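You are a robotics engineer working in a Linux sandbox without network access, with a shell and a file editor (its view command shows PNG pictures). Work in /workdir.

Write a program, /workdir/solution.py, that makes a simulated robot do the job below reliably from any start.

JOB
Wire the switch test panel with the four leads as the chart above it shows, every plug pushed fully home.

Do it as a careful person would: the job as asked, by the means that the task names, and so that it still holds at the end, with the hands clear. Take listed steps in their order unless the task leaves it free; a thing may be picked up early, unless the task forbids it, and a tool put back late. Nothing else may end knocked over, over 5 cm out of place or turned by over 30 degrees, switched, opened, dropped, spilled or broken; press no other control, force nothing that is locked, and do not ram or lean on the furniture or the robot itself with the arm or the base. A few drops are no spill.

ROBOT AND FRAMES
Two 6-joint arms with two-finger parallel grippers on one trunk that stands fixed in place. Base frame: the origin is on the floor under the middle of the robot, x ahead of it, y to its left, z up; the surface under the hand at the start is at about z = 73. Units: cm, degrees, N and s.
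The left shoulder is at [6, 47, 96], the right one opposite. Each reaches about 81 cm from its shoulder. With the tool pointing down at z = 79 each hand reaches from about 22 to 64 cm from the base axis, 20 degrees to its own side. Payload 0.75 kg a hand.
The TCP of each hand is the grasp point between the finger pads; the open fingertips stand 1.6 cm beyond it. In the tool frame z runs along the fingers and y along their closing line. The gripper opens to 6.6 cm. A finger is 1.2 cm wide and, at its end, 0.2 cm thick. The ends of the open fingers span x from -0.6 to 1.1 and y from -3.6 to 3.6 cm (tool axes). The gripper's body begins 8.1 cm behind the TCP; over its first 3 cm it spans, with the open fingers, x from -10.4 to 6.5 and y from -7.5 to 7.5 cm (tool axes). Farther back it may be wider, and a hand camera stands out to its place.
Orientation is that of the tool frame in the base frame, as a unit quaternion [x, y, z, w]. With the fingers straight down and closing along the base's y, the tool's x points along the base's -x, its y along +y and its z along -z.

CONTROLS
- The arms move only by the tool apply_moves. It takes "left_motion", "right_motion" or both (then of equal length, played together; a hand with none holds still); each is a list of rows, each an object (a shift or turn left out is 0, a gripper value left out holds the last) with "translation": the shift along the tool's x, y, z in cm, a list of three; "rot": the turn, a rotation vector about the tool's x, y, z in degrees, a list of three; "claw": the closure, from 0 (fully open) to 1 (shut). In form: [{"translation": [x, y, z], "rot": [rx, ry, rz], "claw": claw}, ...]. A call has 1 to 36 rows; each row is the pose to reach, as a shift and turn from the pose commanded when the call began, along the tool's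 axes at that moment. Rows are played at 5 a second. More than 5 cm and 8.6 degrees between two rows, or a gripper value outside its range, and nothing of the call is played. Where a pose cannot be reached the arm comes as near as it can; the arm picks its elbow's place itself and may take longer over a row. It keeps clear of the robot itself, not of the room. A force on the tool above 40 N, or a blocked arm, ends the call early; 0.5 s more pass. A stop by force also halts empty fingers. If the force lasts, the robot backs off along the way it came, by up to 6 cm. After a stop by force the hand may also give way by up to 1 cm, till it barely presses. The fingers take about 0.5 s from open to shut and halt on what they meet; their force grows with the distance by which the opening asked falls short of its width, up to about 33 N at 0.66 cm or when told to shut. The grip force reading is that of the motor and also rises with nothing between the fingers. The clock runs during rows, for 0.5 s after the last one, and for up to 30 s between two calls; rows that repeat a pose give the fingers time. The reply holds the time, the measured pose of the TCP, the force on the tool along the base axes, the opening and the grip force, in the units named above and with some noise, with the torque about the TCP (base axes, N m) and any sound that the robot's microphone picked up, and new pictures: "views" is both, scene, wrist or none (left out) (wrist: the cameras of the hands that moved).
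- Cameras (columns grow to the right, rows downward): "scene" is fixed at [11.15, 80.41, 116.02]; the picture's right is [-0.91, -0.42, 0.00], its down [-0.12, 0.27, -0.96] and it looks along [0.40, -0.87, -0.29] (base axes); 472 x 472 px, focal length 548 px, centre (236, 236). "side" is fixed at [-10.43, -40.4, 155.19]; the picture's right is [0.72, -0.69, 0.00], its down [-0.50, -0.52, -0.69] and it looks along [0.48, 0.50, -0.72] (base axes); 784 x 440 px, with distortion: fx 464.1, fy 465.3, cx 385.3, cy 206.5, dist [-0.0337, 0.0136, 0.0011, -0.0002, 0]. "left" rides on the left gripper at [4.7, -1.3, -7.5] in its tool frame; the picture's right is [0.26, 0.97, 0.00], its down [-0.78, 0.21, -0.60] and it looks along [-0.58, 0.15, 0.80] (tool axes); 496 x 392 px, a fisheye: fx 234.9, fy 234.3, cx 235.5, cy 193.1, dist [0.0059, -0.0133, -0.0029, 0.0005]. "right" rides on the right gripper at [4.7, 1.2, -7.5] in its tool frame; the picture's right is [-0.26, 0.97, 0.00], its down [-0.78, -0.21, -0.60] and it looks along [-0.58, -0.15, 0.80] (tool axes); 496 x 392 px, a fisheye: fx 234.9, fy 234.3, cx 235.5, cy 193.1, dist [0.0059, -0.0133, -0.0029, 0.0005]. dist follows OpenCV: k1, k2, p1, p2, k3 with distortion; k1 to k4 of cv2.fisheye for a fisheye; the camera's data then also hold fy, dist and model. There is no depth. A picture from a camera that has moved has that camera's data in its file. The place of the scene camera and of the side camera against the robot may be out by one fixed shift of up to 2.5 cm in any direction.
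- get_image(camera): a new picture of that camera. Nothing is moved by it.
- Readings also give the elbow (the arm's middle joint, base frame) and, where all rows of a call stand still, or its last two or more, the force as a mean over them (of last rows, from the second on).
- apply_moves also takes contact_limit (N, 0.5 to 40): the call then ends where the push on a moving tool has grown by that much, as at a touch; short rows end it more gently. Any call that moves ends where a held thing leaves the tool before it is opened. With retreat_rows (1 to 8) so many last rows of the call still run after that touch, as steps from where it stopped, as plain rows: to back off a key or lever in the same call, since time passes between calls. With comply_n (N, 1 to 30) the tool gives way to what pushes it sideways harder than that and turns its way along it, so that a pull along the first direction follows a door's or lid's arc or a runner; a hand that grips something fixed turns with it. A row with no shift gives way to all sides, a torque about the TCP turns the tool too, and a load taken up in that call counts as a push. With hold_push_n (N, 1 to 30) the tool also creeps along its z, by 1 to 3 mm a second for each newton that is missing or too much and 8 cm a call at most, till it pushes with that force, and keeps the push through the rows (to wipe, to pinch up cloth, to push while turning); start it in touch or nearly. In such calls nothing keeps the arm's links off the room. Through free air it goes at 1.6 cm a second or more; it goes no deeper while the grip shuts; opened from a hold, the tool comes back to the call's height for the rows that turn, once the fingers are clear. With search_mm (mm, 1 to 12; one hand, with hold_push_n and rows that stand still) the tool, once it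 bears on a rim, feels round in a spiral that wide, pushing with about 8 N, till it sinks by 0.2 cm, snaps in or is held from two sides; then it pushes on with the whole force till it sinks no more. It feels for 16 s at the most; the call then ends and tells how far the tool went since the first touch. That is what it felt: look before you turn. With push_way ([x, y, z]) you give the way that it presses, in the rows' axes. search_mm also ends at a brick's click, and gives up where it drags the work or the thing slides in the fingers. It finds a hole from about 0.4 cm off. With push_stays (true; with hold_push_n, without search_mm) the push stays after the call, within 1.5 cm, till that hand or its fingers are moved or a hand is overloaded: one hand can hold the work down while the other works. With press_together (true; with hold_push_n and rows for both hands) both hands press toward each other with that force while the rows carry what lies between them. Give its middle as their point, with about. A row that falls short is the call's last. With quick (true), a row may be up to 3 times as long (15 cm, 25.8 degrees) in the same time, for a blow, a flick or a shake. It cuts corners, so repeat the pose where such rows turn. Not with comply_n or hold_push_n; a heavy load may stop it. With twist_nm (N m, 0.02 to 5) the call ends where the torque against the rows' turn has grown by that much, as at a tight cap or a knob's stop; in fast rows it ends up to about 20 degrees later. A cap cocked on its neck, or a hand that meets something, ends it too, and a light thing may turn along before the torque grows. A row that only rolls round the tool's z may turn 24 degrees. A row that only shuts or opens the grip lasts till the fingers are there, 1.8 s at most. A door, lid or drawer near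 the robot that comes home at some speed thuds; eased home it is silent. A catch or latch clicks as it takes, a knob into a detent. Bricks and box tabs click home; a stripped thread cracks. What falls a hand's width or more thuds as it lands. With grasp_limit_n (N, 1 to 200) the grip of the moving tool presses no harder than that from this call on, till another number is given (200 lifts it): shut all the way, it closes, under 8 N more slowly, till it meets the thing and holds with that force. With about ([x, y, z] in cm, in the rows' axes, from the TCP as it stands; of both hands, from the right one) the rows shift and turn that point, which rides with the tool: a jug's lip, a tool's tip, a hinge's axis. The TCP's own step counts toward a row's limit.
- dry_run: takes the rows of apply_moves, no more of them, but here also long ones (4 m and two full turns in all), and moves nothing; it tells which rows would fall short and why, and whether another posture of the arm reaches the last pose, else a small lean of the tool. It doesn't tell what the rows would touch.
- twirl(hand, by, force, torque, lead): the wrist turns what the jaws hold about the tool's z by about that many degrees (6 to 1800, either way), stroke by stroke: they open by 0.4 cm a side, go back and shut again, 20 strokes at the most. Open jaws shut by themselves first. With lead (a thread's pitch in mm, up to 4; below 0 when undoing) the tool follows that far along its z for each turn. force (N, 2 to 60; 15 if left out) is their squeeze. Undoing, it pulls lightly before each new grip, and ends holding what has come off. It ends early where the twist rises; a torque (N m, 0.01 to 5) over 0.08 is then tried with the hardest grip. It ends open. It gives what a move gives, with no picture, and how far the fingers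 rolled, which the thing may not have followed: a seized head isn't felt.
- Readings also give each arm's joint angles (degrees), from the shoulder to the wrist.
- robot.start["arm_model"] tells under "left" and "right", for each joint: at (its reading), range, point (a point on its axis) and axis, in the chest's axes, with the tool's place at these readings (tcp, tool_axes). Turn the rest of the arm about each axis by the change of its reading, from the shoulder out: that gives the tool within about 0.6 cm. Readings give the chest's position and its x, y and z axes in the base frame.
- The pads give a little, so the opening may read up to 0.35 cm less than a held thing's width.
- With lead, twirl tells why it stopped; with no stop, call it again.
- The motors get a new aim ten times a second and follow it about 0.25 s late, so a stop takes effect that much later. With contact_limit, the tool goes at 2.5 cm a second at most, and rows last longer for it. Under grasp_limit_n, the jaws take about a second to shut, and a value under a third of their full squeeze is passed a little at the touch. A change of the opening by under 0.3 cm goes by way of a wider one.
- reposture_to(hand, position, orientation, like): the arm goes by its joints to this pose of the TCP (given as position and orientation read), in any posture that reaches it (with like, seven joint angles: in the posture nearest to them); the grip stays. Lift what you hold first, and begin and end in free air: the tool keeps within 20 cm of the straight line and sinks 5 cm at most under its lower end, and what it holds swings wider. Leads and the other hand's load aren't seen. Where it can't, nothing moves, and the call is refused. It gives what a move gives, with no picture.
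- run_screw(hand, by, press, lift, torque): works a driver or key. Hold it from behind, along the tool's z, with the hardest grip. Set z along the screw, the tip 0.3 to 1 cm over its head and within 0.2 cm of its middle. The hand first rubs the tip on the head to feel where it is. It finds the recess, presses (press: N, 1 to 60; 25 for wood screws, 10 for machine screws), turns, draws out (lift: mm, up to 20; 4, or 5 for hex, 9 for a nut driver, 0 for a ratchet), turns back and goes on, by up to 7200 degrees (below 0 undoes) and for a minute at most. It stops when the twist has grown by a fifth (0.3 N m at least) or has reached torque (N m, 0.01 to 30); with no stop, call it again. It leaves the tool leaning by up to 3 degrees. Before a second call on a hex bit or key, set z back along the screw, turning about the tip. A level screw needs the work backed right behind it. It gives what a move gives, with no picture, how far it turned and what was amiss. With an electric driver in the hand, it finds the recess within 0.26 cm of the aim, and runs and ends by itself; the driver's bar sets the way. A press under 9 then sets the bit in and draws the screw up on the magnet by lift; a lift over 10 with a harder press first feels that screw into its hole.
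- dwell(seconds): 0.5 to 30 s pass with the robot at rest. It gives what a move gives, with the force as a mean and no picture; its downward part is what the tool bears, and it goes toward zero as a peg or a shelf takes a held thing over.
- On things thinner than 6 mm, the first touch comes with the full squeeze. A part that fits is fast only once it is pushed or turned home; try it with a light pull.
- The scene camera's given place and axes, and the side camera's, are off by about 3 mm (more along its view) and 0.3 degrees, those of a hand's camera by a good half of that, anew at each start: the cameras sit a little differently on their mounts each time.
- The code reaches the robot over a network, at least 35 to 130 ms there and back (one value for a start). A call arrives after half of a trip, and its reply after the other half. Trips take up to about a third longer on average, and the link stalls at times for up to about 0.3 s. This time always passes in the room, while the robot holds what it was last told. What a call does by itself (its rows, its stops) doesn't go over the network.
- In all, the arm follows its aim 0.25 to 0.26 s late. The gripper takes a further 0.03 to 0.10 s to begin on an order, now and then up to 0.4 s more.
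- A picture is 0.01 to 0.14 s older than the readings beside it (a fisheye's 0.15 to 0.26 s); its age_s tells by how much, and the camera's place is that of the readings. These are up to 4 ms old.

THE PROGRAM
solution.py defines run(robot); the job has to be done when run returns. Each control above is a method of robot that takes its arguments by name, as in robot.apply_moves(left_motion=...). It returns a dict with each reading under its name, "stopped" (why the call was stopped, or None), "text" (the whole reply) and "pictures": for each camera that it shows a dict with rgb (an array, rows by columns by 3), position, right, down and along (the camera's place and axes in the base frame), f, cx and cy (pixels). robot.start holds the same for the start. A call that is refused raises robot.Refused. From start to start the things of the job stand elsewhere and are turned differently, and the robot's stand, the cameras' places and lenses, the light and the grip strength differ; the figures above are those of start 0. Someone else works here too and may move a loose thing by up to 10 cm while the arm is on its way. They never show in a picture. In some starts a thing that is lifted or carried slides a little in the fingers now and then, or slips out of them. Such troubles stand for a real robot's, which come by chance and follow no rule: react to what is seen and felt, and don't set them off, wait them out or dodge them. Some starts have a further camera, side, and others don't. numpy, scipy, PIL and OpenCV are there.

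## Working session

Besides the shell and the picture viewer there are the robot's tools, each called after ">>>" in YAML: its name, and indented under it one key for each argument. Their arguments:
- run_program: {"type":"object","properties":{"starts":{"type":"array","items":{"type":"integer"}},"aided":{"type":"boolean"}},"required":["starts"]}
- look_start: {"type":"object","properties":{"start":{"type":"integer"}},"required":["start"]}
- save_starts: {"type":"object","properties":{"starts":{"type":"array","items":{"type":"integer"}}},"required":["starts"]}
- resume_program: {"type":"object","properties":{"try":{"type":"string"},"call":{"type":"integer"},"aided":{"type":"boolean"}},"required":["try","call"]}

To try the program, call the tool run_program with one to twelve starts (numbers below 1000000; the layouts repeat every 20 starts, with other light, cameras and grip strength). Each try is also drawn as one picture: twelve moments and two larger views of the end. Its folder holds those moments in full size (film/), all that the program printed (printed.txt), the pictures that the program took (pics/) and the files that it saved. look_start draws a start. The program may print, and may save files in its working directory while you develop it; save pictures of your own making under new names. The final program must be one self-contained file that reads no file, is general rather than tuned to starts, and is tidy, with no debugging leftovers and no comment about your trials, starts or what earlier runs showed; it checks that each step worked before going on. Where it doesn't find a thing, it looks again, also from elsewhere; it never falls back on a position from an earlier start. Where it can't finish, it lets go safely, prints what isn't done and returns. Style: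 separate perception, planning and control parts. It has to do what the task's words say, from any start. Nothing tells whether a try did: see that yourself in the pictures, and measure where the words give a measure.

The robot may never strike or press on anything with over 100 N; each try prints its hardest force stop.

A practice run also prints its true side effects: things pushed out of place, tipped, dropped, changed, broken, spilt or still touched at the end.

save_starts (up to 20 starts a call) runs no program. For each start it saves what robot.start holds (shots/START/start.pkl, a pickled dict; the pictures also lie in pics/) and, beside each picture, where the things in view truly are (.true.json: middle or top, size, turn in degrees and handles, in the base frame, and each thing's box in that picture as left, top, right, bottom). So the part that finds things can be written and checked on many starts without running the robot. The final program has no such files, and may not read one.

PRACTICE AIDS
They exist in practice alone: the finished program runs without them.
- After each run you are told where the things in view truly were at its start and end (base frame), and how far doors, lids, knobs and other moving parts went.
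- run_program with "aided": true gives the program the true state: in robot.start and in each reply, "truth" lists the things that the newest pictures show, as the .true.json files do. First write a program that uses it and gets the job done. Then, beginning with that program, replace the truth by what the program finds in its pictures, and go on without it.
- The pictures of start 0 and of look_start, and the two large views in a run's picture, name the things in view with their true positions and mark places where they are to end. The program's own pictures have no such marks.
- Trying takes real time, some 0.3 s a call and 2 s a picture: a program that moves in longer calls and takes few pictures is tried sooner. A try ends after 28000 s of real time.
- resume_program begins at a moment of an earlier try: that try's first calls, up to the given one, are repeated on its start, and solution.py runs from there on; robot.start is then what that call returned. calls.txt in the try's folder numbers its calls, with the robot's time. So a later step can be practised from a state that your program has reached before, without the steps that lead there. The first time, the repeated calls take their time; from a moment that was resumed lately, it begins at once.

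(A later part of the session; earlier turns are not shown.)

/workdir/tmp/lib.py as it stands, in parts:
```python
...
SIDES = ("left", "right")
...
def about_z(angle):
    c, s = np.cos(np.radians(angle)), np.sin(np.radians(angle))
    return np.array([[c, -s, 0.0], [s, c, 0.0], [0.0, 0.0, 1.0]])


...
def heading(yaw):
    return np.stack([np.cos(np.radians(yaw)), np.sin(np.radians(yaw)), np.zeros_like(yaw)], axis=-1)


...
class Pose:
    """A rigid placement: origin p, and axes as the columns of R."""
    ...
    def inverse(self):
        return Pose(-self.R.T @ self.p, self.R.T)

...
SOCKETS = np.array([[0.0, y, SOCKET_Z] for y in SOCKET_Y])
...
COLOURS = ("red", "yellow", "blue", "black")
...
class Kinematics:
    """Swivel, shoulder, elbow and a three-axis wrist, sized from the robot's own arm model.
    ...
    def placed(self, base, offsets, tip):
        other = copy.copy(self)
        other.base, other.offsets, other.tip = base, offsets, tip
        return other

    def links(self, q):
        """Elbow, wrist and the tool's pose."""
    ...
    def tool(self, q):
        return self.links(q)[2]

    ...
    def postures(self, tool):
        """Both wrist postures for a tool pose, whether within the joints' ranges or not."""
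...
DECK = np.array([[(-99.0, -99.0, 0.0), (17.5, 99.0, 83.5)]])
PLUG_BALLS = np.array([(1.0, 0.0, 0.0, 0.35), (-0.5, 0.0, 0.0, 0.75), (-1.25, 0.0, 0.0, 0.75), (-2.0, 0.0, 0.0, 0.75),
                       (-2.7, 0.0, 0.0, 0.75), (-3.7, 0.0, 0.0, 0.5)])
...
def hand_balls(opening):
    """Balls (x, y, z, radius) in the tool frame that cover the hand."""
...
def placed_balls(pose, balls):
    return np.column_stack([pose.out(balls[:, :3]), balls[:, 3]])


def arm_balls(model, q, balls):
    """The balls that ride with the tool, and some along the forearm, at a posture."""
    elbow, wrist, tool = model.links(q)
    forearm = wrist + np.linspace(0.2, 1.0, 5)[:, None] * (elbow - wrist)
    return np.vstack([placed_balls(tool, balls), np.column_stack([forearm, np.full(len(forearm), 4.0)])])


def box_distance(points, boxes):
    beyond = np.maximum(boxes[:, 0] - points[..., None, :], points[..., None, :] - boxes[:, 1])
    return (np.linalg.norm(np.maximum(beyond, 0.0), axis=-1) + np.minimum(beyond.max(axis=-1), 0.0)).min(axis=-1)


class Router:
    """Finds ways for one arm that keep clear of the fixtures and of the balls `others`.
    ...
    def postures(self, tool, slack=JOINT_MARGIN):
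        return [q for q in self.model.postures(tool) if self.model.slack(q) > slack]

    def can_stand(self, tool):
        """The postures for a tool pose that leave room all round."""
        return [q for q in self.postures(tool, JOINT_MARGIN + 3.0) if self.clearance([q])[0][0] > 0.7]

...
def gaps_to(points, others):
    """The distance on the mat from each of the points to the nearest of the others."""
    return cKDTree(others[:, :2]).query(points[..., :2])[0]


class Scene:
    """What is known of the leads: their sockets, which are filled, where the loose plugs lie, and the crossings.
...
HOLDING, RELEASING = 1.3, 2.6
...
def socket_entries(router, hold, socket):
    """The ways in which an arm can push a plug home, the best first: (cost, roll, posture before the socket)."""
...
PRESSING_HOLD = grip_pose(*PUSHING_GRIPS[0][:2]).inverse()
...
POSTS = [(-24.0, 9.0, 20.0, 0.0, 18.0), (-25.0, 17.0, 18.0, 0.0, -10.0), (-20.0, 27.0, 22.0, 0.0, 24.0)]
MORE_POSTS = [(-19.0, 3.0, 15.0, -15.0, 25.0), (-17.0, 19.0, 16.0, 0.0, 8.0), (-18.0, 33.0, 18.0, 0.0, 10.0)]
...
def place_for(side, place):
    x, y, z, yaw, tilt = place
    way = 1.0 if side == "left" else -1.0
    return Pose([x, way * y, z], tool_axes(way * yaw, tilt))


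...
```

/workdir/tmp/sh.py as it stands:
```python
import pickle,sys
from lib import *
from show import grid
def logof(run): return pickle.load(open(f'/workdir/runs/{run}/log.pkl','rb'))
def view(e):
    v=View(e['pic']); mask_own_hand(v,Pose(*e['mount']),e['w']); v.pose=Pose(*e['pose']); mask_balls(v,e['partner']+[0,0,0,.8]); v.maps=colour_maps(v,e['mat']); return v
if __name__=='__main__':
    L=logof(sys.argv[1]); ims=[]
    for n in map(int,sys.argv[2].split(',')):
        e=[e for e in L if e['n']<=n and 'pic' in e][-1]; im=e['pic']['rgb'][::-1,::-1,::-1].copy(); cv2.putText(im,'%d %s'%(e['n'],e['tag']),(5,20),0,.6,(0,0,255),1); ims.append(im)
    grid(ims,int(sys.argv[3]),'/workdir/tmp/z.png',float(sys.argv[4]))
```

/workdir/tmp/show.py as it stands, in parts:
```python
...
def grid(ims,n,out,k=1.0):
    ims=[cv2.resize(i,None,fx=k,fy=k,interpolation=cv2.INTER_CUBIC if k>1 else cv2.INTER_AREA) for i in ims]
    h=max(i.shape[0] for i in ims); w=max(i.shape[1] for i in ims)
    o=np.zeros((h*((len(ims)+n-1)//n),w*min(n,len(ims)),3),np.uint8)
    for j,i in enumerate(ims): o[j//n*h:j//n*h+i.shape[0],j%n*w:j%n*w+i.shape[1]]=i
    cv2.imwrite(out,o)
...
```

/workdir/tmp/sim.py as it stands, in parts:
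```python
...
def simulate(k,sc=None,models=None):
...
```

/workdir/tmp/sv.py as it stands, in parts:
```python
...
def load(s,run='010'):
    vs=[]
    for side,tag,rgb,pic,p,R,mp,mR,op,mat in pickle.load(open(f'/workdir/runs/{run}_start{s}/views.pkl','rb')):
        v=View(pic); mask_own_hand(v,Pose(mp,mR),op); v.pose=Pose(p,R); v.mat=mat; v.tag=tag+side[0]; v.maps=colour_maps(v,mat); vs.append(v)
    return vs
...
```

```bash
cd /workdir/tmp; cat sim.py; python3 - <<'E'
import json,glob
for k in range(20):
    fs=glob.glob(f'/workdir/shots/{k}/pics/*scene.true.json')
    if not fs: print(k,'none'); continue
print(json.load(open(fs[0]))[:3] if isinstance(json.load(open(fs[0])),list) else str(json.load(open(fs[0])))[:800])
E
```

```text
import lib
from rp import *
LAY=pickle.load(open('layouts.pkl','rb'))
COL={'red':(40,40,220),'yellow':(0,200,230),'blue':(220,90,30),'black':(0,0,0)}
S=3.4
def px(x,y): return (int((47-y)*S),int((3-x)*S))
def dense(p): return np.vstack([a+np.linspace(0,1,12)[:,None]*(b-a) for a,b in zip(p,p[1:])])
def draw(sc,P,text):
    im=np.full((int(43*S),int(85*S),3),225,np.uint8)
    cv2.rectangle(im,px(3,30),px(0,-30),(150,150,150),-1); cv2.line(im,px(17.5-P[0],47),px(17.5-P[0],-40),(90,90,90),1)
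    for c in COLOURS:
        cv2.polylines(im,[np.array([px(*p) for p in sc.cables([c])])],False,COL[c],1)
        for e in sc.ends(c): cv2.line(im,px(*e.p[:2]),px(*e.out([-3.6,0,0])[:2]),COL[c],4)
    cv2.putText(im,text,(3,im.shape[0]-4),0,.38,(0,0,0),1); return im
def fake_plan(sc):
    out={}
    for c in COLOURS:
        im=np.zeros(PLAN.shape[:2],np.float32); cv2.polylines(im,[((sc.cables([c])-PLAN[0,0,:2])[:,::-1]/PLAN_CELL).astype(int)],False,1.0,2)
        for e in sc.ends(c): cv2.polylines(im,[((e.out([(0,0,0),(-3.6,0,0)])-PLAN[0,0])[:,1::-1]/PLAN_CELL).astype(int)],False,1.0,6)
        out[c]=im
    return out
def simulate(k,sc=None,models=None):
    P,T=LAY[k%20]; st=pickle.load(open('/workdir/shots/0/start.pkl','rb'))
    if sc is None:
        models={side:Kinematics(st['arm_model'][side],np.array(st['chest position'])).placed(Pose([P[0],P[1],73]).inverse(),np.zeros(6),Pose()) for side in SIDES}
        sc=Scene(); sc.wiring=dict(red=[0,1],yellow=[2,4],blue=[3,5],black=[6,7])
        for c in COLOURS:
            sc.loose[c]=[Sighting(lying_plug(np.r_[np.array(t['centre'][:2])-P[:2],PLUG_HALF]-0.2*heading(t['yaw']+90.0),t['yaw']+90.0),np.eye(6),1) for t in T if t['name']==c+' plug']
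    lib.plan_maps=lambda views: fake_plan(sc)
    Reach.fouled=lambda self,colour,tool,opening: gaps_to(tool.out([0.3,0,0.8]),dense(sc.cables([c for c in COLOURS if c!=colour])))<0.25*opening
    hist=[]; ims=[draw(sc,P,'%d P=%d,%d'%(k,*P[:2]))]; t0=time.time()
    while len(sc.filled)<8 and len(hist)<24:
        m=Planner(models,sc,hist).next_move()
        if m is None: print(k,'DEAD END'); break
        m.worked=True; hist.append(m)
        other=sc.ends(m.colour,without=m.plug)[0]
        mates=[p for p in sc.loose[m.colour] if p is not m.plug]
        new=Pose(SOCKETS[m.socket]) if m.spot is None else m.spot
        sc.loose[m.colour]=[] if m.spot is None else [Sighting(new,np.eye(6),1)]
        if m.spot is None: sc.filled.add(m.socket)
        before=Lay.between(m.plug.pose,other); after=before.moved(new.out([PLUG_MIDDLE]),yaw_of([new.R[:,0]]),not mates)
        m.flags='T'*int(before.twists(after)[0]); drag=np.linalg.norm(after.mate_middle-before.mate_middle)
        if drag>1: m.flags+='d%d'%drag
        if mates and any(sc.in_loop(c,after.mate_middle)[0] for c in COLOURS if not sc.free_sockets(c)): m.flags+='L'
        if m.spot is not None and gaps_to(after.cable()[0],sc.cables([c for c in COLOURS if c!=m.colour and sc.free_sockets(c)])).min()<1.5: m.flags+='X'
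        for p in mates: sc.loose[m.colour].append(Sighting(lying_plug(after.mate_middle[0],after.mate_yaw[0]),np.eye(6),1))
        ims.append(draw(sc,P,'%s %s %.1f %s'%(m.colour,m.grip.side,m.cost,'F'*int(m.grip.fouled)+'C'*m.grip.by_cable)))
    print(k,len(hist),'moves %.0fs'%(time.time()-t0),' '.join(m.colour[::2][:3]+m.grip.side[0].upper()+('F'*int(m.grip.fouled))+('C'*m.grip.by_cable)+('>%d'%m.socket if m.spot is None else '(%d,%d,%d)'%(*m.spot.out(PLUG_MIDDLE)[:2].round(),round(yaw_of(m.spot.R[:,0]))))+':%.0f'%m.cost+m.flags for m in hist),flush=True)
    return ims
if __name__=='__main__':
    for k in map(int,sys.argv[1].split(',')): grid(simulate(k),5,'sim%d.png'%k,1.0)
{'time_s': 0.0, 'things': [{'name': 'red test lead', 'centre': [38.5, 2.2, 73.3], 'corners': [[46.8, 1.6, 73.6], [44.5, 8.0, 73.6], [32.9, 3.3, 73.2], [34.2, -1.8, 73.2]], 'top_z': 73.6, 'box': [224, 242, 289, 272]}, {'name': 'red plug', 'centre': [46.9, 8.9, 73.6], 'size': [1.3, 1.3, 5.6], 'yaw': -70.0, 'tilt': 90, 'foot_top_z': [73.0, 74.3], 'box': [198, 263, 224, 271]}, {'name': 'red plug', 'centre': [49.3, 2.5, 73.6], 'size': [1.3, 1.3, 5.6], 'yaw': -70.0, 'tilt': 90, 'foot_top_z': [73.0, 74.3], 'box': [200, 239, 225, 246]}, {'name': 'yellow test lead', 'centre': [38.6, 28.8, 73.3], 'corners': [[47.0, 28.9, 73.6], [44.1, 35.0, 73.6], [33.1, 29.3, 73.2], [35.0, 24.2, 73.2]], 'top_z': 73.6, 'box': [169, 339, 241, 376]}, {'name': 'yellow plug', 'centre': [46.5, 36.1, 73.6], 'size': [1.3, 
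```

```bash
cd /workdir/tmp; cat > lay3.py <<'E'
from rp import *
LAY=pickle.load(open('layouts.pkl','rb'))
rows={c:[] for c in COLOURS}
for k in range(20):
    P,T=LAY[k]; s='%2d P=%d,%3d '%(k,*P[:2])
    for c in COLOURS:
        ps=[t for t in T if t['name']==c+' plug']
        m=np.mean([t['centre'][:2] for t in ps],axis=0)-P[:2]; y=np.mean([t['yaw']+90 for t in ps])
        rows[c].append([*m,y,max(t['centre'][0] for t in ps)-P[0]]); s+=' %s(%5.1f,%5.1f,%4.0f)'%(c[:3],*m,y)
    print(s)
for c in COLOURS: print(c,np.min(rows[c],0),np.max(rows[c],0))
st=pickle.load(open('/workdir/shots/0/start.pkl','rb'))
sc=Scene()
for px,py,yaw in [(45,2,0),(45,12,0),(45,-8,0),(60,2,0),(60,12,0),(60,-8,0),(50,17,0),(55,17,0),(50,22,0),(50,-13,0),(55,-13,0),(55,-18,0),(50,2,15),(55,2,-15),(55,12,15),(55,-8,15)]:
    models={side:Kinematics(st['arm_model'][side],np.array(st['chest position'])).placed(Pose([px,py,73],about_z(yaw)).inverse(),np.zeros(6),Pose()) for side in SIDES}
    out=[]
    for k in range(8):
        others=[placed_balls(Pose(SOCKETS[j]),PLUG_BALLS[1:]) for j in range(8) if j!=k]
        r=[socket_entries(Router(models[s],np.vstack(others),RELEASING),PRESSING_HOLD,k) for s in SIDES]
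        out.append('/'.join('%.1f'%x[0][0] if x else '-' for x in r))
    posts=[''.join('x' if Router(models[s],np.zeros((0,4)),6.6).can_stand(place_for(s,p)) else '.' for p in POSTS+MORE_POSTS) for s in SIDES]
    print((px,py,yaw),' '.join(out),posts)
E
python3 lay3.py
```

```text
 0 P=50,  2  red( -8.6,-13.1, -19) yel( -4.1, 26.1,  19) blu( -7.9,-26.5,  21) bla(-16.5,  1.1,  24)
 1 P=55, -8  red(-12.2,-10.2,  11) yel(-15.5, 21.2, 196) blu( -9.8,-21.4,  -7) bla(-11.0,  5.3, -14)
 2 P=50,  2  red( -3.6,-10.3,  13) yel(-13.5, 21.0, -22) blu(-11.1,-23.4, -35) bla( -6.0,  2.3,  23)
 3 P=50,  7  red(-15.3, -5.2,  10) yel( -7.7, 23.4,  35) blu(-12.0,-23.9,  20) bla( -4.8,  3.2,  37)
 4 P=55,  2  red(-13.5, -7.1,  17) yel(-14.2, 23.0,   5) blu(-12.3,-17.8,   7) bla(-10.0,  4.2, -16)
 5 P=50,  2  red( -3.4, -5.1,  -9) yel( -6.5, 25.2, -29) blu(-16.5,-24.3, -40) bla( -6.5, 13.2, -39)
 6 P=50,  2  red( -6.9,-11.4, -17) yel(-15.5, 25.4, -31) blu(-13.4,-26.9,  19) bla(-14.8,  4.9,  20)
 7 P=55,  2  red(-13.6, -9.7, -10) yel(-18.0, 19.4,  24) blu( -9.2,-24.0,  12) bla( -4.5, 19.5,  38)
 8 P=55, -8  red(-11.5, -5.9,  17) yel( -7.8, 25.0, -21) blu(-16.2,-20.2,  -5) bla(-10.9, 10.2,   1)
 9 P=55,  2  red(-16.5, -3.7,  27) yel( -3.6, 19.5,  16) blu( -5.7,-28.0,  34) bla(-11.2,  7.8, -21)
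10 P=50, 12  red(-14.8, -3.2,  -1) yel( -9.9, 25.7, -19) blu( -8.9,-20.2, -11) bla( -8.8,  5.1,  35)
11 P=55,  2  red( -6.1,-13.8,   6) yel( -8.0, 26.9, -13) blu(-18.5,-19.0,  -1) bla(-12.1, 11.6, -15)
12 P=50,  2  red( -8.4,-12.6,  20) yel( -6.1, 24.1, -20) blu(-10.2,-27.2, -26) bla(-11.0,  8.1,  16)
13 P=55,  2  red(-15.2, -3.2,  -3) yel(-11.8, 19.6, -40) blu( -4.5,-14.4, -17) bla( -5.9, 11.7,  20)
14 P=55,  2  red( -8.6, -9.4,  23) yel( -3.5, 28.9,   2) blu(-16.5,-22.4,  26) bla( -5.8, 11.9,  15)
15 P=55,  2  red( -6.5, -9.1,  24) yel(-16.9, 22.2, -33) blu(-20.0,-13.5,   0) bla(-14.2,  5.3,  -8)
16 P=50,  7  red( -8.4, -4.2, -17) yel(-17.7, 23.8,  66) blu(-11.2,-24.6, -18) bla(-10.3,  9.5,  -3)
17 P=50, -3  red( -5.1, -3.0,  22) yel(-12.5, 21.7, -16) blu( -3.5,-22.6, -14) bla( -4.8, 13.2,  18)
18 P=50, 12  red( -6.0, -5.0, -21) yel(-13.2, 27.5,  21) blu( -8.2,-25.1,  15) bla(-13.5,  4.7,   5)
19 P=55, 12  red( -6.9, -6.3,  20) yel( -7.1, 21.0,  25) blu( -4.2,-25.8,  -7) bla(-10.6, 10.0,  14)
red [-16.45 -13.85 -21.   -15.1 ] [-3.4  -3.05 27.   -2.9 ]
yellow [-18.   19.4 -40.  -16.8] [ -3.5  28.9 196.5  -2.7]
blue [-20.   -27.95 -40.   -20.  ] [ -3.5 -13.5  34.   -2.7]
black [-16.45   1.1  -39.   -15.  ] [-4.5  19.45 38.   -2.4 ]
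(45, 2, 0) 0.3/- 0.4/- 0.4/2.9 0.5/1.6 1.0/0.7 1.9/0.5 -/0.4 -/0.3 ['xxxxxx', 'xxxxxx']
(45, 12, 0) 0.4/- 0.3/- 0.3/- 0.4/- 0.5/1.8 0.7/1.0 1.2/0.6 3.5/0.4 ['xxxxxx', 'xxxxxx']
(45, -8, 0) 0.4/- 0.5/1.8 0.7/1.0 1.2/0.6 3.1/0.4 -/0.4 -/0.3 -/0.4 ['xxxxxx', 'xxxxxx']
(60, 2, 0) 0.7/- 0.6/- 0.8/- 1.3/- 3.2/1.9 -/1.1 -/0.7 -/0.5 ['xxxxxx', 'xxxxxx']
(60, 12, 0) 1.0/- 0.7/- 0.5/- 0.6/- 1.1/- 2.0/2.9 4.0/1.7 -/0.7 ['xxxxxx', 'xxx.xx']
(60, -8, 0) 0.6/- 1.1/- 2.0/2.9 4.0/1.7 -/0.7 -/0.6 -/0.5 -/1.1 ['xxxxxx', 'xxxxxx']
(50, 17, 0) 0.8/- 0.6/- 0.4/- 0.4/- 0.5/- 0.6/2.3 0.9/1.4 2.4/0.6 ['xxxxxx', 'xxx.xx']
(55, 17, 0) 1.0/- 0.9/- 0.6/- 0.4/- 0.6/- 0.8/3.4 1.5/1.8 -/0.7 ['xxxxxx', '.xx.xx']
(50, 22, 0) 0.8/- 0.7/- 0.6/- 0.4/- 0.4/- 0.5/- 0.6/2.2 1.6/0.8 ['xxxxxx', '.xx.xx']
(50, -13, 0) 0.5/- 0.8/1.5 1.6/0.8 2.6/0.6 -/0.4 -/0.4 -/0.4 -/0.7 ['xxxxxx', 'xxxxxx']
(55, -13, 0) 0.6/- 1.2/2.1 2.2/1.1 -/0.7 -/0.5 -/0.4 -/0.7 -/1.0 ['xxx.xx', 'xxxxxx']
(55, -18, 0) 0.8/3.4 2.1/1.2 -/0.7 -/0.5 -/0.4 -/0.6 -/0.9 -/1.0 ['.xx.xx', 'xxxxxx']
(50, 2, 15) 0.3/- 0.4/- 0.5/2.6 0.8/1.5 2.2/0.7 -/0.6 -/0.7 -/1.1 ['xxxxxx', 'xxxxxx']
(55, 2, -15) 1.2/- 1.0/- 0.6/- 0.7/- 1.3/1.7 2.3/0.9 -/0.6 -/0.4 ['xxxxxx', 'xxxxxx']
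(55, 12, 15) 0.3/- 0.4/- 0.4/- 0.6/- 1.2/3.5 2.2/2.0 -/1.1 -/0.7 ['xxxxxx', 'xxxxxx']
(55, -8, 15) 0.5/- 0.9/1.8 1.6/1.0 2.8/0.7 -/0.7 -/1.0 -/1.1 -/1.4 ['xxx.xx', 'xxxxxx']
```

```bash
cd /workdir/tmp; cat > mc.py <<'E'
from sim import *
import sim
YR=dict(red=(-15,-2),yellow=(18,30),blue=(-29,-13),black=(0,20))
def layout(k):
    rng=np.random.default_rng(k)
    P=np.array([rng.choice([45,50,55,60],p=[.06,.44,.44,.06]),rng.choice([-13,-8,-3,2,7,12,17],p=[.05,.15,.15,.3,.15,.15,.05])],float)
    while True:
        T=[];cab=[]
        for c in COLOURS:
            while True:
                m=np.array([rng.uniform(-20,-3),rng.uniform(*YR[c]),0]); yaw=rng.uniform(-42,42)
                ps=[m+s*3.4*heading(yaw+90) for s in (1,-1)]
                if max((p+2.8*heading(yaw))[0] for p in ps)<-0.15 and (m-18*heading(yaw))[0]+P[0]>16: break
            T+=[dict(name=c+' plug',centre=np.r_[p[:2]+P,73.6],yaw=yaw-90) for p in ps]
            cab.append(np.array([p+t*heading(yaw) for p in ps for t in np.arange(-17,3.1,.5)]))
        if all(gaps_to(a,b).min()>1.2 for a,b in itertools.combinations(cab,2)): return P,T
if __name__=='__main__':
    for k in range(*map(int,sys.argv[1:4])):
        sim.LAY={k%20:layout(k)}; print('P',sim.LAY[k%20][0],end=' ')
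        grid(simulate(k),5,'mc/sim%d.png'%k,1.0)
E
mkdir -p mc; export OMP_NUM_THREADS=1 OPENBLAS_NUM_THREADS=1; (timeout 560 python3 mc.py 1000 1100 2 > mc_a.txt 2>&1 &  timeout 560 python3 mc.py 1001 1100 2 > mc_b.txt 2>&1; wait); cut -c1-24 mc_a.txt mc_b.txt | paste - - - -; grep -h -A1 DEAD mc_?.txt
```

```text
P [55.  2.] 1000 12 move	P [50.  2.] 1002 14 move	P [45. -8.] 1004 15 move	P [50.  2.] 1006 17 move
P [50. 12.] 1008 13 move	P [50.  2.] 1010 13 move	P [50.  7.] 1012 17 move	P [50.  2.] 1014 15 move
P [50.  2.] 1016 15 move	P [55.  2.] 1018 16 move	P [55. -3.] 1020 16 move	P [45. 12.] 1022 15 move
P [50. -3.] 1024 14 move	P [50.  2.] 1026 14 move	P [55.  2.] 1028 14 move	P [ 50. -13.] 1030 14 mo
P [ 55. -13.] 1001 13 mo	P [50. -3.] 1003 18 move	P [50. 12.] 1005 15 move	P [50. 12.] 1007 16 move
P [45. -3.] 1009 14 move	P [50.  2.] 1011 14 move	P [55. -8.] 1013 16 move	P [50.  2.] 1015 16 move
P [55. 12.] 1017 15 move	P [50.  2.] 1019 15 move	P [50. -8.] 1021 13 move	P [50. 12.] 1023 15 move
P [55.  2.] 1025 13 move	P [45.  2.] 1027 17 move	P [55. 12.] 1029 14 move	
```

```bash
cd /workdir/tmp; cat > body.py <<'E'
from rp import *
import re,glob,os
st=pickle.load(open('/workdir/shots/0/start.pkl','rb'))
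K={s:Kinematics(st['arm_model'][s],np.array(st['chest position'])) for s in SIDES}
HB=hand_balls(3.2); free=[]
for d in sorted(sum([glob.glob('/workdir/runs/%s_*'%r) for r in sys.argv[1:]],[])):
    run=os.path.basename(d); L=logof(run); txt=open(d+'/notes.txt').read()
    hits=[int(m) for m in re.findall(r"\[(\d+)\].*robot's body",txt)]
    for e in L:
        if 'tool' not in e: continue
        k=K[e['side']]; tool=Pose(*e['tool'])
        if e['n'] not in hits and tool.p[0]>40: continue
        q=k.postures(tool)[0]; b=arm_balls(k,q,HB); g=box_distance(b[:,:3],DECK)-b[:,3]; i=np.argmin(g)
        if e['n'] in hits: print(run,e['n'],e['side'],'tool',tool.p,'z',tool.R[:,2],'gap %.1f'%g[i],'ball',HB[i] if i<len(HB) else 'fore',b[i],'wrist',k.links(q)[1])
        else: free.append((g[i],run,e['n'],i,b[i]))
free.sort(key=lambda x:x[0])
for f in free[:25]: print('free %.1f'%f[0],f[1],f[2],HB[f[3]] if f[3]<len(HB) else 'fore',f[4])
E
python3 body.py 017 018 023 024
```

```text
017_start53 31 left tool [ 28.11 -16.32  76.94] z [ 0.33 -0.58 -0.74] gap 0.2 ball [ 0.  -6.  -8.7  2.1] [ 19.77 -13.68  82.87   2.1 ] wrist [21.51 -4.71 91.79]
017_start63 407 right tool [27.02 -8.99 79.39] z [ 0.42  0.53 -0.74] gap 0.1 ball [ 0.   6.  -8.7  2.1] [ 18.46 -10.21  85.47   2.1 ] wrist [ 18.66 -19.64  94.09]
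017_start63 408 right tool [27.05 -8.95 79.39] z [ 0.42  0.53 -0.73] gap 0.1 ball [ 0.   6.  -8.7  2.1] [ 18.49 -10.18  85.46   2.1 ] wrist [ 18.68 -19.64  94.05]
017_start63 412 right tool [27.44 -8.68 79.32] z [ 0.44  0.52 -0.74] gap 0.1 ball [ 0.   6.  -8.7  2.1] [18.8  -9.66 85.32  2.1 ] wrist [ 18.7  -19.02  94.02]
024_start203 17 right tool [27.82 -8.34 77.49] z [ 0.31  0.59 -0.75] gap 0.1 ball [ 0.   6.  -8.7  2.1] [ 19.65 -10.98  83.66   2.1 ] wrist [ 21.58 -20.12  92.38]
024_start203 360 right tool [27.73 -8.65 78.41] z [ 0.42  0.53 -0.74] gap -0.2 ball [ 0.   6.  -8.7  2.1] [19.14 -9.82 84.46  2.1 ] wrist [ 19.28 -19.22  93.11]
024_start203 361 right tool [27.75 -8.62 78.41] z [ 0.42  0.53 -0.74] gap -0.2 ball [ 0.   6.  -8.7  2.1] [19.16 -9.78 84.45  2.1 ] wrist [ 19.28 -19.16  93.12]
024_start203 362 right tool [27.77 -8.6  78.42] z [ 0.42  0.53 -0.73] gap -0.2 ball [ 0.   6.  -8.7  2.1] [19.17 -9.77 84.45  2.1 ] wrist [ 19.3  -19.18  93.1 ]
024_start203 366 right tool [28.49 -7.06 77.24] z [ 0.43  0.54 -0.73] gap 0.2 ball [ 0.   6.  -8.7  2.1] [19.84 -8.31 83.19  2.1 ] wrist [ 19.92 -17.79  91.76]
024_start203 368 right tool [28.5  -7.05 77.23] z [ 0.43  0.54 -0.73] gap 0.3 ball [ 0.   6.  -8.7  2.1] [19.85 -8.3  83.18  2.1 ] wrist [ 19.93 -17.78  91.75]
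free -0.0 024_start203 363 [ 0.   6.  -8.7  2.1] [19.36 -9.77 84.43  2.1 ]
free -0.0 024_start203 364 [ 0.   6.  -8.7  2.1] [19.45 -9.78 84.28  2.1 ]
free 0.0 024_start203 18 [ 0.   6.  -8.7  2.1] [ 19.63 -10.92  83.61   2.1 ]
free 0.1 017_start63 413 [ 0.   6.  -8.7  2.1] [18.79 -9.67 85.28  2.1 ]
free 0.1 024_start218 344 [ 5.  -1.3 -8.2  1.7] [19.3  11.85 83.79  1.7 ]
free 0.2 017_start63 15 [ 0.   6.  -8.7  2.1] [ 19.76 -11.03  81.34   2.1 ]
free 0.2 017_start63 16 [ 0.   6.  -8.7  2.1] [ 19.8  -10.99  81.35   2.1 ]
free 0.2 024_start203 365 [ 0.   6.  -8.7  2.1] [19.83 -8.31 83.3   2.1 ]
free 0.3 024_start203 367 [ 0.   6.  -8.7  2.1] [19.85 -8.3  83.19  2.1 ]
free 0.3 017_start53 32 [ 0.  -6.  -8.7  2.1] [ 19.86 -13.81  82.92   2.1 ]
free 0.3 017_start63 409 [ 0.   6.  -8.7  2.1] [ 18.72 -10.08  85.53   2.1 ]
free 0.5 024_start219 480 [ 0.   6.  -8.7  2.1] [19.95 -8.75 84.24  2.1 ]
free 0.5 017_start49 270 [ -9.4   1.3 -11.3   1.8] [17.05 26.02 85.81  1.8 ]
free 0.5 023_start155 18 [ -0.5   0.  -16.    4. ] [20.16  0.17 87.14  4.  ]
free 0.5 018_start69 241 [ -0.5   0.  -16.    4. ] [19.44  0.47 87.59  4.  ]
free 0.5 018_start69 242 [ -0.5   0.  -16.    4. ] [19.42  0.45 87.61  4.  ]
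free 0.6 023_start131 139 [ 5.   1.3 -8.2  1.7] [19.75 -4.83 83.65  1.7 ]
free 0.6 017_start63 410 [ 0.   6.  -8.7  2.1] [19.03 -9.88 85.69  2.1 ]
free 0.6 017_start49 269 [ -9.4   1.3 -11.3   1.8] [17.05 25.98 85.89  1.8 ]
free 0.6 023_start155 17 [ -0.5   0.  -16.    4. ] [20.13  0.09 87.29  4.  ]
free 0.6 017_start63 422 [ 0.   6.  -8.7  2.1] [20.17 -9.13 84.03  2.1 ]
free 0.6 018_start73 408 [ 0.  -6.  -8.7  2.1] [ 20.24 -12.57  82.02   2.1 ]
free 0.7 018_start73 407 [ 0.  -6.  -8.7  2.1] [ 20.26 -12.38  82.17   2.1 ]
free 0.7 024_start219 481 [ 0.   6.  -8.7  2.1] [20.3  -7.84 82.21  2.1 ]
free 0.7 024_start203 378 [ 0.   6.  -8.7  2.1] [20.29 -9.1  83.92  2.1 ]
```

```bash
cd /workdir/runs; for d in 016_* 017_* 018_* 023_* 024_*; do grep -B7 "SETBACK.*no safe way" $d/notes.txt | grep -E "MOVE|inhand|SETBACK" | sed "s/^/$d /" | cut -c1-200; done | tail -60
```

```text
017_start42 [72] MOVE t=399 red [-8.54 -3.35] -72 left tilt 30  open 3.2  CABLE cost 11.5 -> (array([-13.,  18.]), -40)
017_start42 [77]    inhand [0. 0. 0.] tip [-7.88 -5.51  4.06] true-mid [ 0.06  0.93 -1.86] (-46, 49)
017_start42 [78]    inhand [0. 0. 0.] tip [-10.83  15.83   4.  ] true-mid [-0.23  0.97 -2.11] (-36, 48)
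017_start42 [80] SETBACK the left arm has no safe way 
017_start42 [463] MOVE t=1553 blue [ -9.93 -10.94] 35 right tilt 40  open 3.2   cost 3.9 -> (array([-19.,  -2.]), 60)
017_start42 [468]    inhand [0.05 0.05 1.56] tip [ -9.06 -10.4    6.03] true-mid [-0.03 -0.12 -0.11] (34, 90)
017_start42 [469]    inhand [0.08 0.1  0.51] tip [-17.37   0.57   5.72] true-mid [-0.01 -0.15 -0.15] (59, 90)
017_start42 [471] SETBACK the right arm has no safe way 
017_start47 [405]    inhand [ 0.11 -0.    2.93] tip [-17.28 -14.23   6.03] true-mid [-0.2   0.2  -0.08] (-41, 88)
017_start47 [406]    inhand [ 0.15 -0.01  2.56] tip [-20.83   9.76   5.64] true-mid [-0.34  0.12 -0.03] (-41, 89)
017_start47 [415] MOVE t=1575 red [-17.92  15.3 ] -39 left tilt 33  open 3.2   cost 2.1 -> 0
017_start47 [416] SETBACK the left arm has no safe way 
023_start127 [86] MOVE t=449 blue [-11.85  -0.26] 46 right tilt 40  open 3.2    cost 5.0 -> 3
023_start127 [93]    inhand [-0.11  0.12  1.11] tip [-11.5    0.48   6.15] true-mid [-0.05 -0.17 -0.13] (46, 89)
023_start127 [93] SETBACK the right arm has no safe way for the blue plug 
023_start131 [441]    inhand [ 0.12  0.6  -8.81] tip [-14.72  -5.47   7.04] true-mid [-0.32 -0.07 -0.42] (5, 90)
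023_start131 [441] SETBACK the right arm has no safe way for the black plug 
024_start201 [305] MOVE t=1083 blue [-4.96 -4.83] 2 right tilt 30  open 3.2  CABLE  cost 8.2 -> (array([-13.,  -8.]), 60)
024_start201 [310]    inhand [0. 0. 0.] tip [-2.65 -4.7   4.12] true-mid [-0.65 -0.02 -2.61] (1, 58)
024_start201 [310] SETBACK the right arm has no safe way for the blue plug 
024_start208 [490] MOVE t=1642 black [-15.15 -15.48] 15 right tilt 40  open 3.2    cost 1.3 -> 7
024_start208 [495]    inhand [  0.09   0.96 -13.02] tip [-14.31 -15.1    7.15] true-mid [-0.16 -0.07 -0.64] (14, 90)
024_start208 [495] SETBACK the right arm has no safe way for the black plug 
```

```bash
cd /workdir/tmp; cat > jump.py <<'E'
import sys,glob,pickle,os,numpy as np
for d in sorted(sum([glob.glob('/workdir/runs/%s_*'%r) for r in sys.argv[1:]],[])):
    if not os.path.exists(d+'/log.pkl'): continue
    L=pickle.load(open(d+'/log.pkl','rb')); last={}; cur=None; touched=set()
    for e in L:
        if e.get('hold') is not None: touched.add(e['colour'])
        if 'pic' not in e: continue
        for t in e.get('truth') or []:
            if t['name'].endswith('test lead'):
                c=t['name'].split()[0]; p=np.array(t['centre'])
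                if c in last and c not in touched and np.linalg.norm(p-last[c][1])>2.5: print(os.path.basename(d),c,last[c][0],e['n'],e['tag'],e['colour'],(p-last[c][1]).round(1))
                last[c]=(e['n'],p)
E
python3 jump.py 014 015 016 017 018 023 024
```

```text
014_start51 blue 124 125 lay red [1.3 6.5 0.2]
017_start49 yellow 55 56 lay black [ 1.  -2.4  0. ]
017_start49 yellow 70 71 lay black [-3.3 -7.7  0. ]
017_start49 yellow 145 146 lay black [ -2.2 -12.4  -1.9]
017_start49 yellow 201 204 take red [-0.2 -0.1  3.3]
017_start49 yellow 204 205 lay red [-1.3 -2.7 -3.3]
017_start49 yellow 217 220 take red [-0.4  0.2  3.7]
017_start49 yellow 220 221 in red [ 5.1 28.6 -0.4]
017_start71 blue 145 146 lay red [0.6 5.4 0.1]
017_start71 blue 161 162 in red [ 7.6 15.3  0.3]
018_start55 blue 13 15 lay red [1.1 3.4 0. ]
018_start55 blue 139 140 lay red [2.7 2.5 0.7]
018_start55 blue 287 288 in red [2.8 9.9 0.4]
018_start55 blue 325 326 lay red [1.6 8.6 0. ]
018_start55 blue 340 341 in red [ 3.2  1.1 -2.2]
018_start69 yellow 44 45 lay black [ 1.1 -2.5  0. ]
018_start69 yellow 59 60 lay black [-3.2 -8.9  0.1]
018_start69 yellow 75 76 in black [ 1.  -2.8  0.4]
018_start69 yellow 126 127 lay black [ -5.9 -15.9  -2.3]
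018_start69 red 154 155 lay black [ 0.2 -2.5  0. ]
018_start69 yellow 154 155 lay black [-1.1 -3.5 -1.2]
018_start69 yellow 177 180 take blue [-4.1  3.2  2. ]
018_start69 yellow 243 244 lay red [-1.7  3.6 -0.3]
023_start155 red 13 15 take blue [-2.9  0.2  3.4]
023_start155 red 15 16 lay blue [-2.1  6.7 -0.5]
023_start155 red 16 20 survey blue [ 0.2 -0.4 -2.9]
```

```bash
cd /workdir && cmp solution.py tmp/solution_v8.py && echo same && wc -l solution.py && python3 -m py_compile solution.py && echo compiles && grep -nE "open\(|pickle|imwrite|imread|truth|np\.save|np\.load|TODO|debug|DEBUG|hook|start [0-9]|trial|earlier run" solution.py; grep -nE "^import|^from" solution.py; grep -n "print(" solution.py
```

```text
same
2505 solution.py
compiles
143:        trials = best + grid * steps
144:        values = score(trials)
145:        best, steps = trials[np.argmax(values)], steps / 2.0
663:    trials = [(likeness(view, image, lying_plug(middle, yaw), shifts), yaw) for yaw in range(0, 360, 15)]
664:    scores, yaw = max(trials, key=lambda trial: trial[0].max())
766:    trials = found + [joint_sighting(views, colour, guess) for guess in guesses]
768:    for trial in sorted(trials, key=lambda trial: -trial.score):
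769:        if trial.score > 0.4 and not any(same_place(trial.pose, other.pose) for other in found):
770:            found.append(trial)
5:import contextlib
6:import copy
7:import itertools
8:from dataclasses import dataclass
10:import cv2
11:import numpy as np
12:from scipy import ndimage
13:from scipy.spatial import ConvexHull, cKDTree
14:from scipy.spatial.transform import Rotation
2422:            print(f"Trying again: {setback}.")
2442:                print(f"Trying again: {setback}.")
2474:                print(f"Trying again: {setback}.")
2502:        print(f"Stopped: {setback}.")
2505:    print("Not done: " + "; ".join(unfinished) if unfinished else "All four leads are plugged in as the chart shows.")
```

```bash
cd /workdir && ls && sed -n 1,80p solution.py
```

```text
__pycache__
build.sh
pics
runs
shots
solution.py
src
start0
tmp
"""Wire the two-way switch test panel as its chart shows.

Units are cm, degrees and N.  The parts, in order: geometry, perception, planning, control, the job.
"""
import contextlib
import copy
import itertools
from dataclasses import dataclass

import cv2
import numpy as np
from scipy import ndimage
from scipy.spatial import ConvexHull, cKDTree
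from scipy.spatial.transform import Rotation

# ======================================================================================
# Geometry
# ======================================================================================

SIDES = ("left", "right")
UP = np.array([0.0, 0.0, 1.0])


def turn(axes, angles):
    return Rotation.from_euler(axes, angles, degrees=True).as_matrix()


def about_z(angle):
    c, s = np.cos(np.radians(angle)), np.sin(np.radians(angle))
    return np.array([[c, -s, 0.0], [s, c, 0.0], [0.0, 0.0, 1.0]])


def about_y(angle):
    c, s = np.cos(np.radians(angle)), np.sin(np.radians(angle))
    return np.array([[c, 0.0, s], [0.0, 1.0, 0.0], [-s, 0.0, c]])


def unit(v):
    return v / np.linalg.norm(v, axis=-1, keepdims=True)


def heading(yaw):
    return np.stack([np.cos(np.radians(yaw)), np.sin(np.radians(yaw)), np.zeros_like(yaw)], axis=-1)


def yaw_of(v):
    return np.degrees(np.arctan2(np.asarray(v)[..., 1], np.asarray(v)[..., 0]))


def wrap(angle):
    return (angle + 180.0) % 360.0 - 180.0


def tool_axes(yaw, tilt, roll=0.0):
    """Fingers down, closing across the heading `yaw`, their tips swung forward by `tilt`."""
    return turn("ZXY", [yaw, roll, -tilt]) @ np.diag([-1.0, 1.0, -1.0])


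class Pose:
    """A rigid placement: origin p, and axes as the columns of R."""

    def __init__(self, p=(0.0, 0.0, 0.0), R=None):
        self.p = np.array(p, float)
        self.R = np.eye(3) if R is None else np.array(R, float)

    def __matmul__(self, other):
        return Pose(self.p + self.R @ other.p, self.R @ other.R)

    def inverse(self):
        return Pose(-self.R.T @ self.p, self.R.T)

    def out(self, points):
        return np.asarray(points, float) @ self.R.T + self.p

    def into(self, points):
        return (np.asarray(points, float) - self.p) @ self.R

    def shifted(self, shift):
        return Pose(self.p + shift, self.R)
```

```bash
cd /workdir && ls runs | tail -20; for d in $(ls -d runs/*025* 2>/dev/null); do echo "== $d"; find $d -name printed.txt | sort | while read f; do echo "-- $f"; cat "$f" | cut -c1-200; done; done
```

```text
024_start203
024_start204
024_start205
024_start208
024_start214
024_start216
024_start218
024_start219
025_start300
025_start302
025_start303
025_start306
025_start307
025_start309
025_start310
025_start311
025_start312
025_start313
025_start315
025_start317
== runs/025_start300
-- runs/025_start300/printed.txt
All four leads are plugged in as the chart shows.
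== runs/025_start302
-- runs/025_start302/printed.txt
All four leads are plugged in as the chart shows.
== runs/025_start303
-- runs/025_start303/printed.txt
Trying again: the red plug is no longer where it was.
Trying again: the red plug is no longer where it was.
Trying again: the red plug is no longer where it was.
Trying again: the right arm didn't get there (out of reach).
All four leads are plugged in as the chart shows.
== runs/025_start306
-- runs/025_start306/printed.txt
All four leads are plugged in as the chart shows.
== runs/025_start307
-- runs/025_start307/printed.txt
Trying again: the right arm has no safe way for the blue plug.
All four leads are plugged in as the chart shows.
== runs/025_start309
-- runs/025_start309/printed.txt
Trying again: the right arm has no safe way for the black plug.
All four leads are plugged in as the chart shows.
== runs/025_start310
-- runs/025_start310/printed.txt
All four leads are plugged in as the chart shows.
== runs/025_start311
-- runs/025_start311/printed.txt
All four leads are plugged in as the chart shows.
== runs/025_start312
-- runs/025_start312/printed.txt
All four leads are plugged in as the chart shows.
== runs/025_start313
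-- runs/025_start313/printed.txt
All four leads are plugged in as the chart shows.
== runs/025_start315
-- runs/025_start315/printed.txt
All four leads are plugged in as the chart shows.
== runs/025_start317
-- runs/025_start317/printed.txt
All four leads are plugged in as the chart shows.
```

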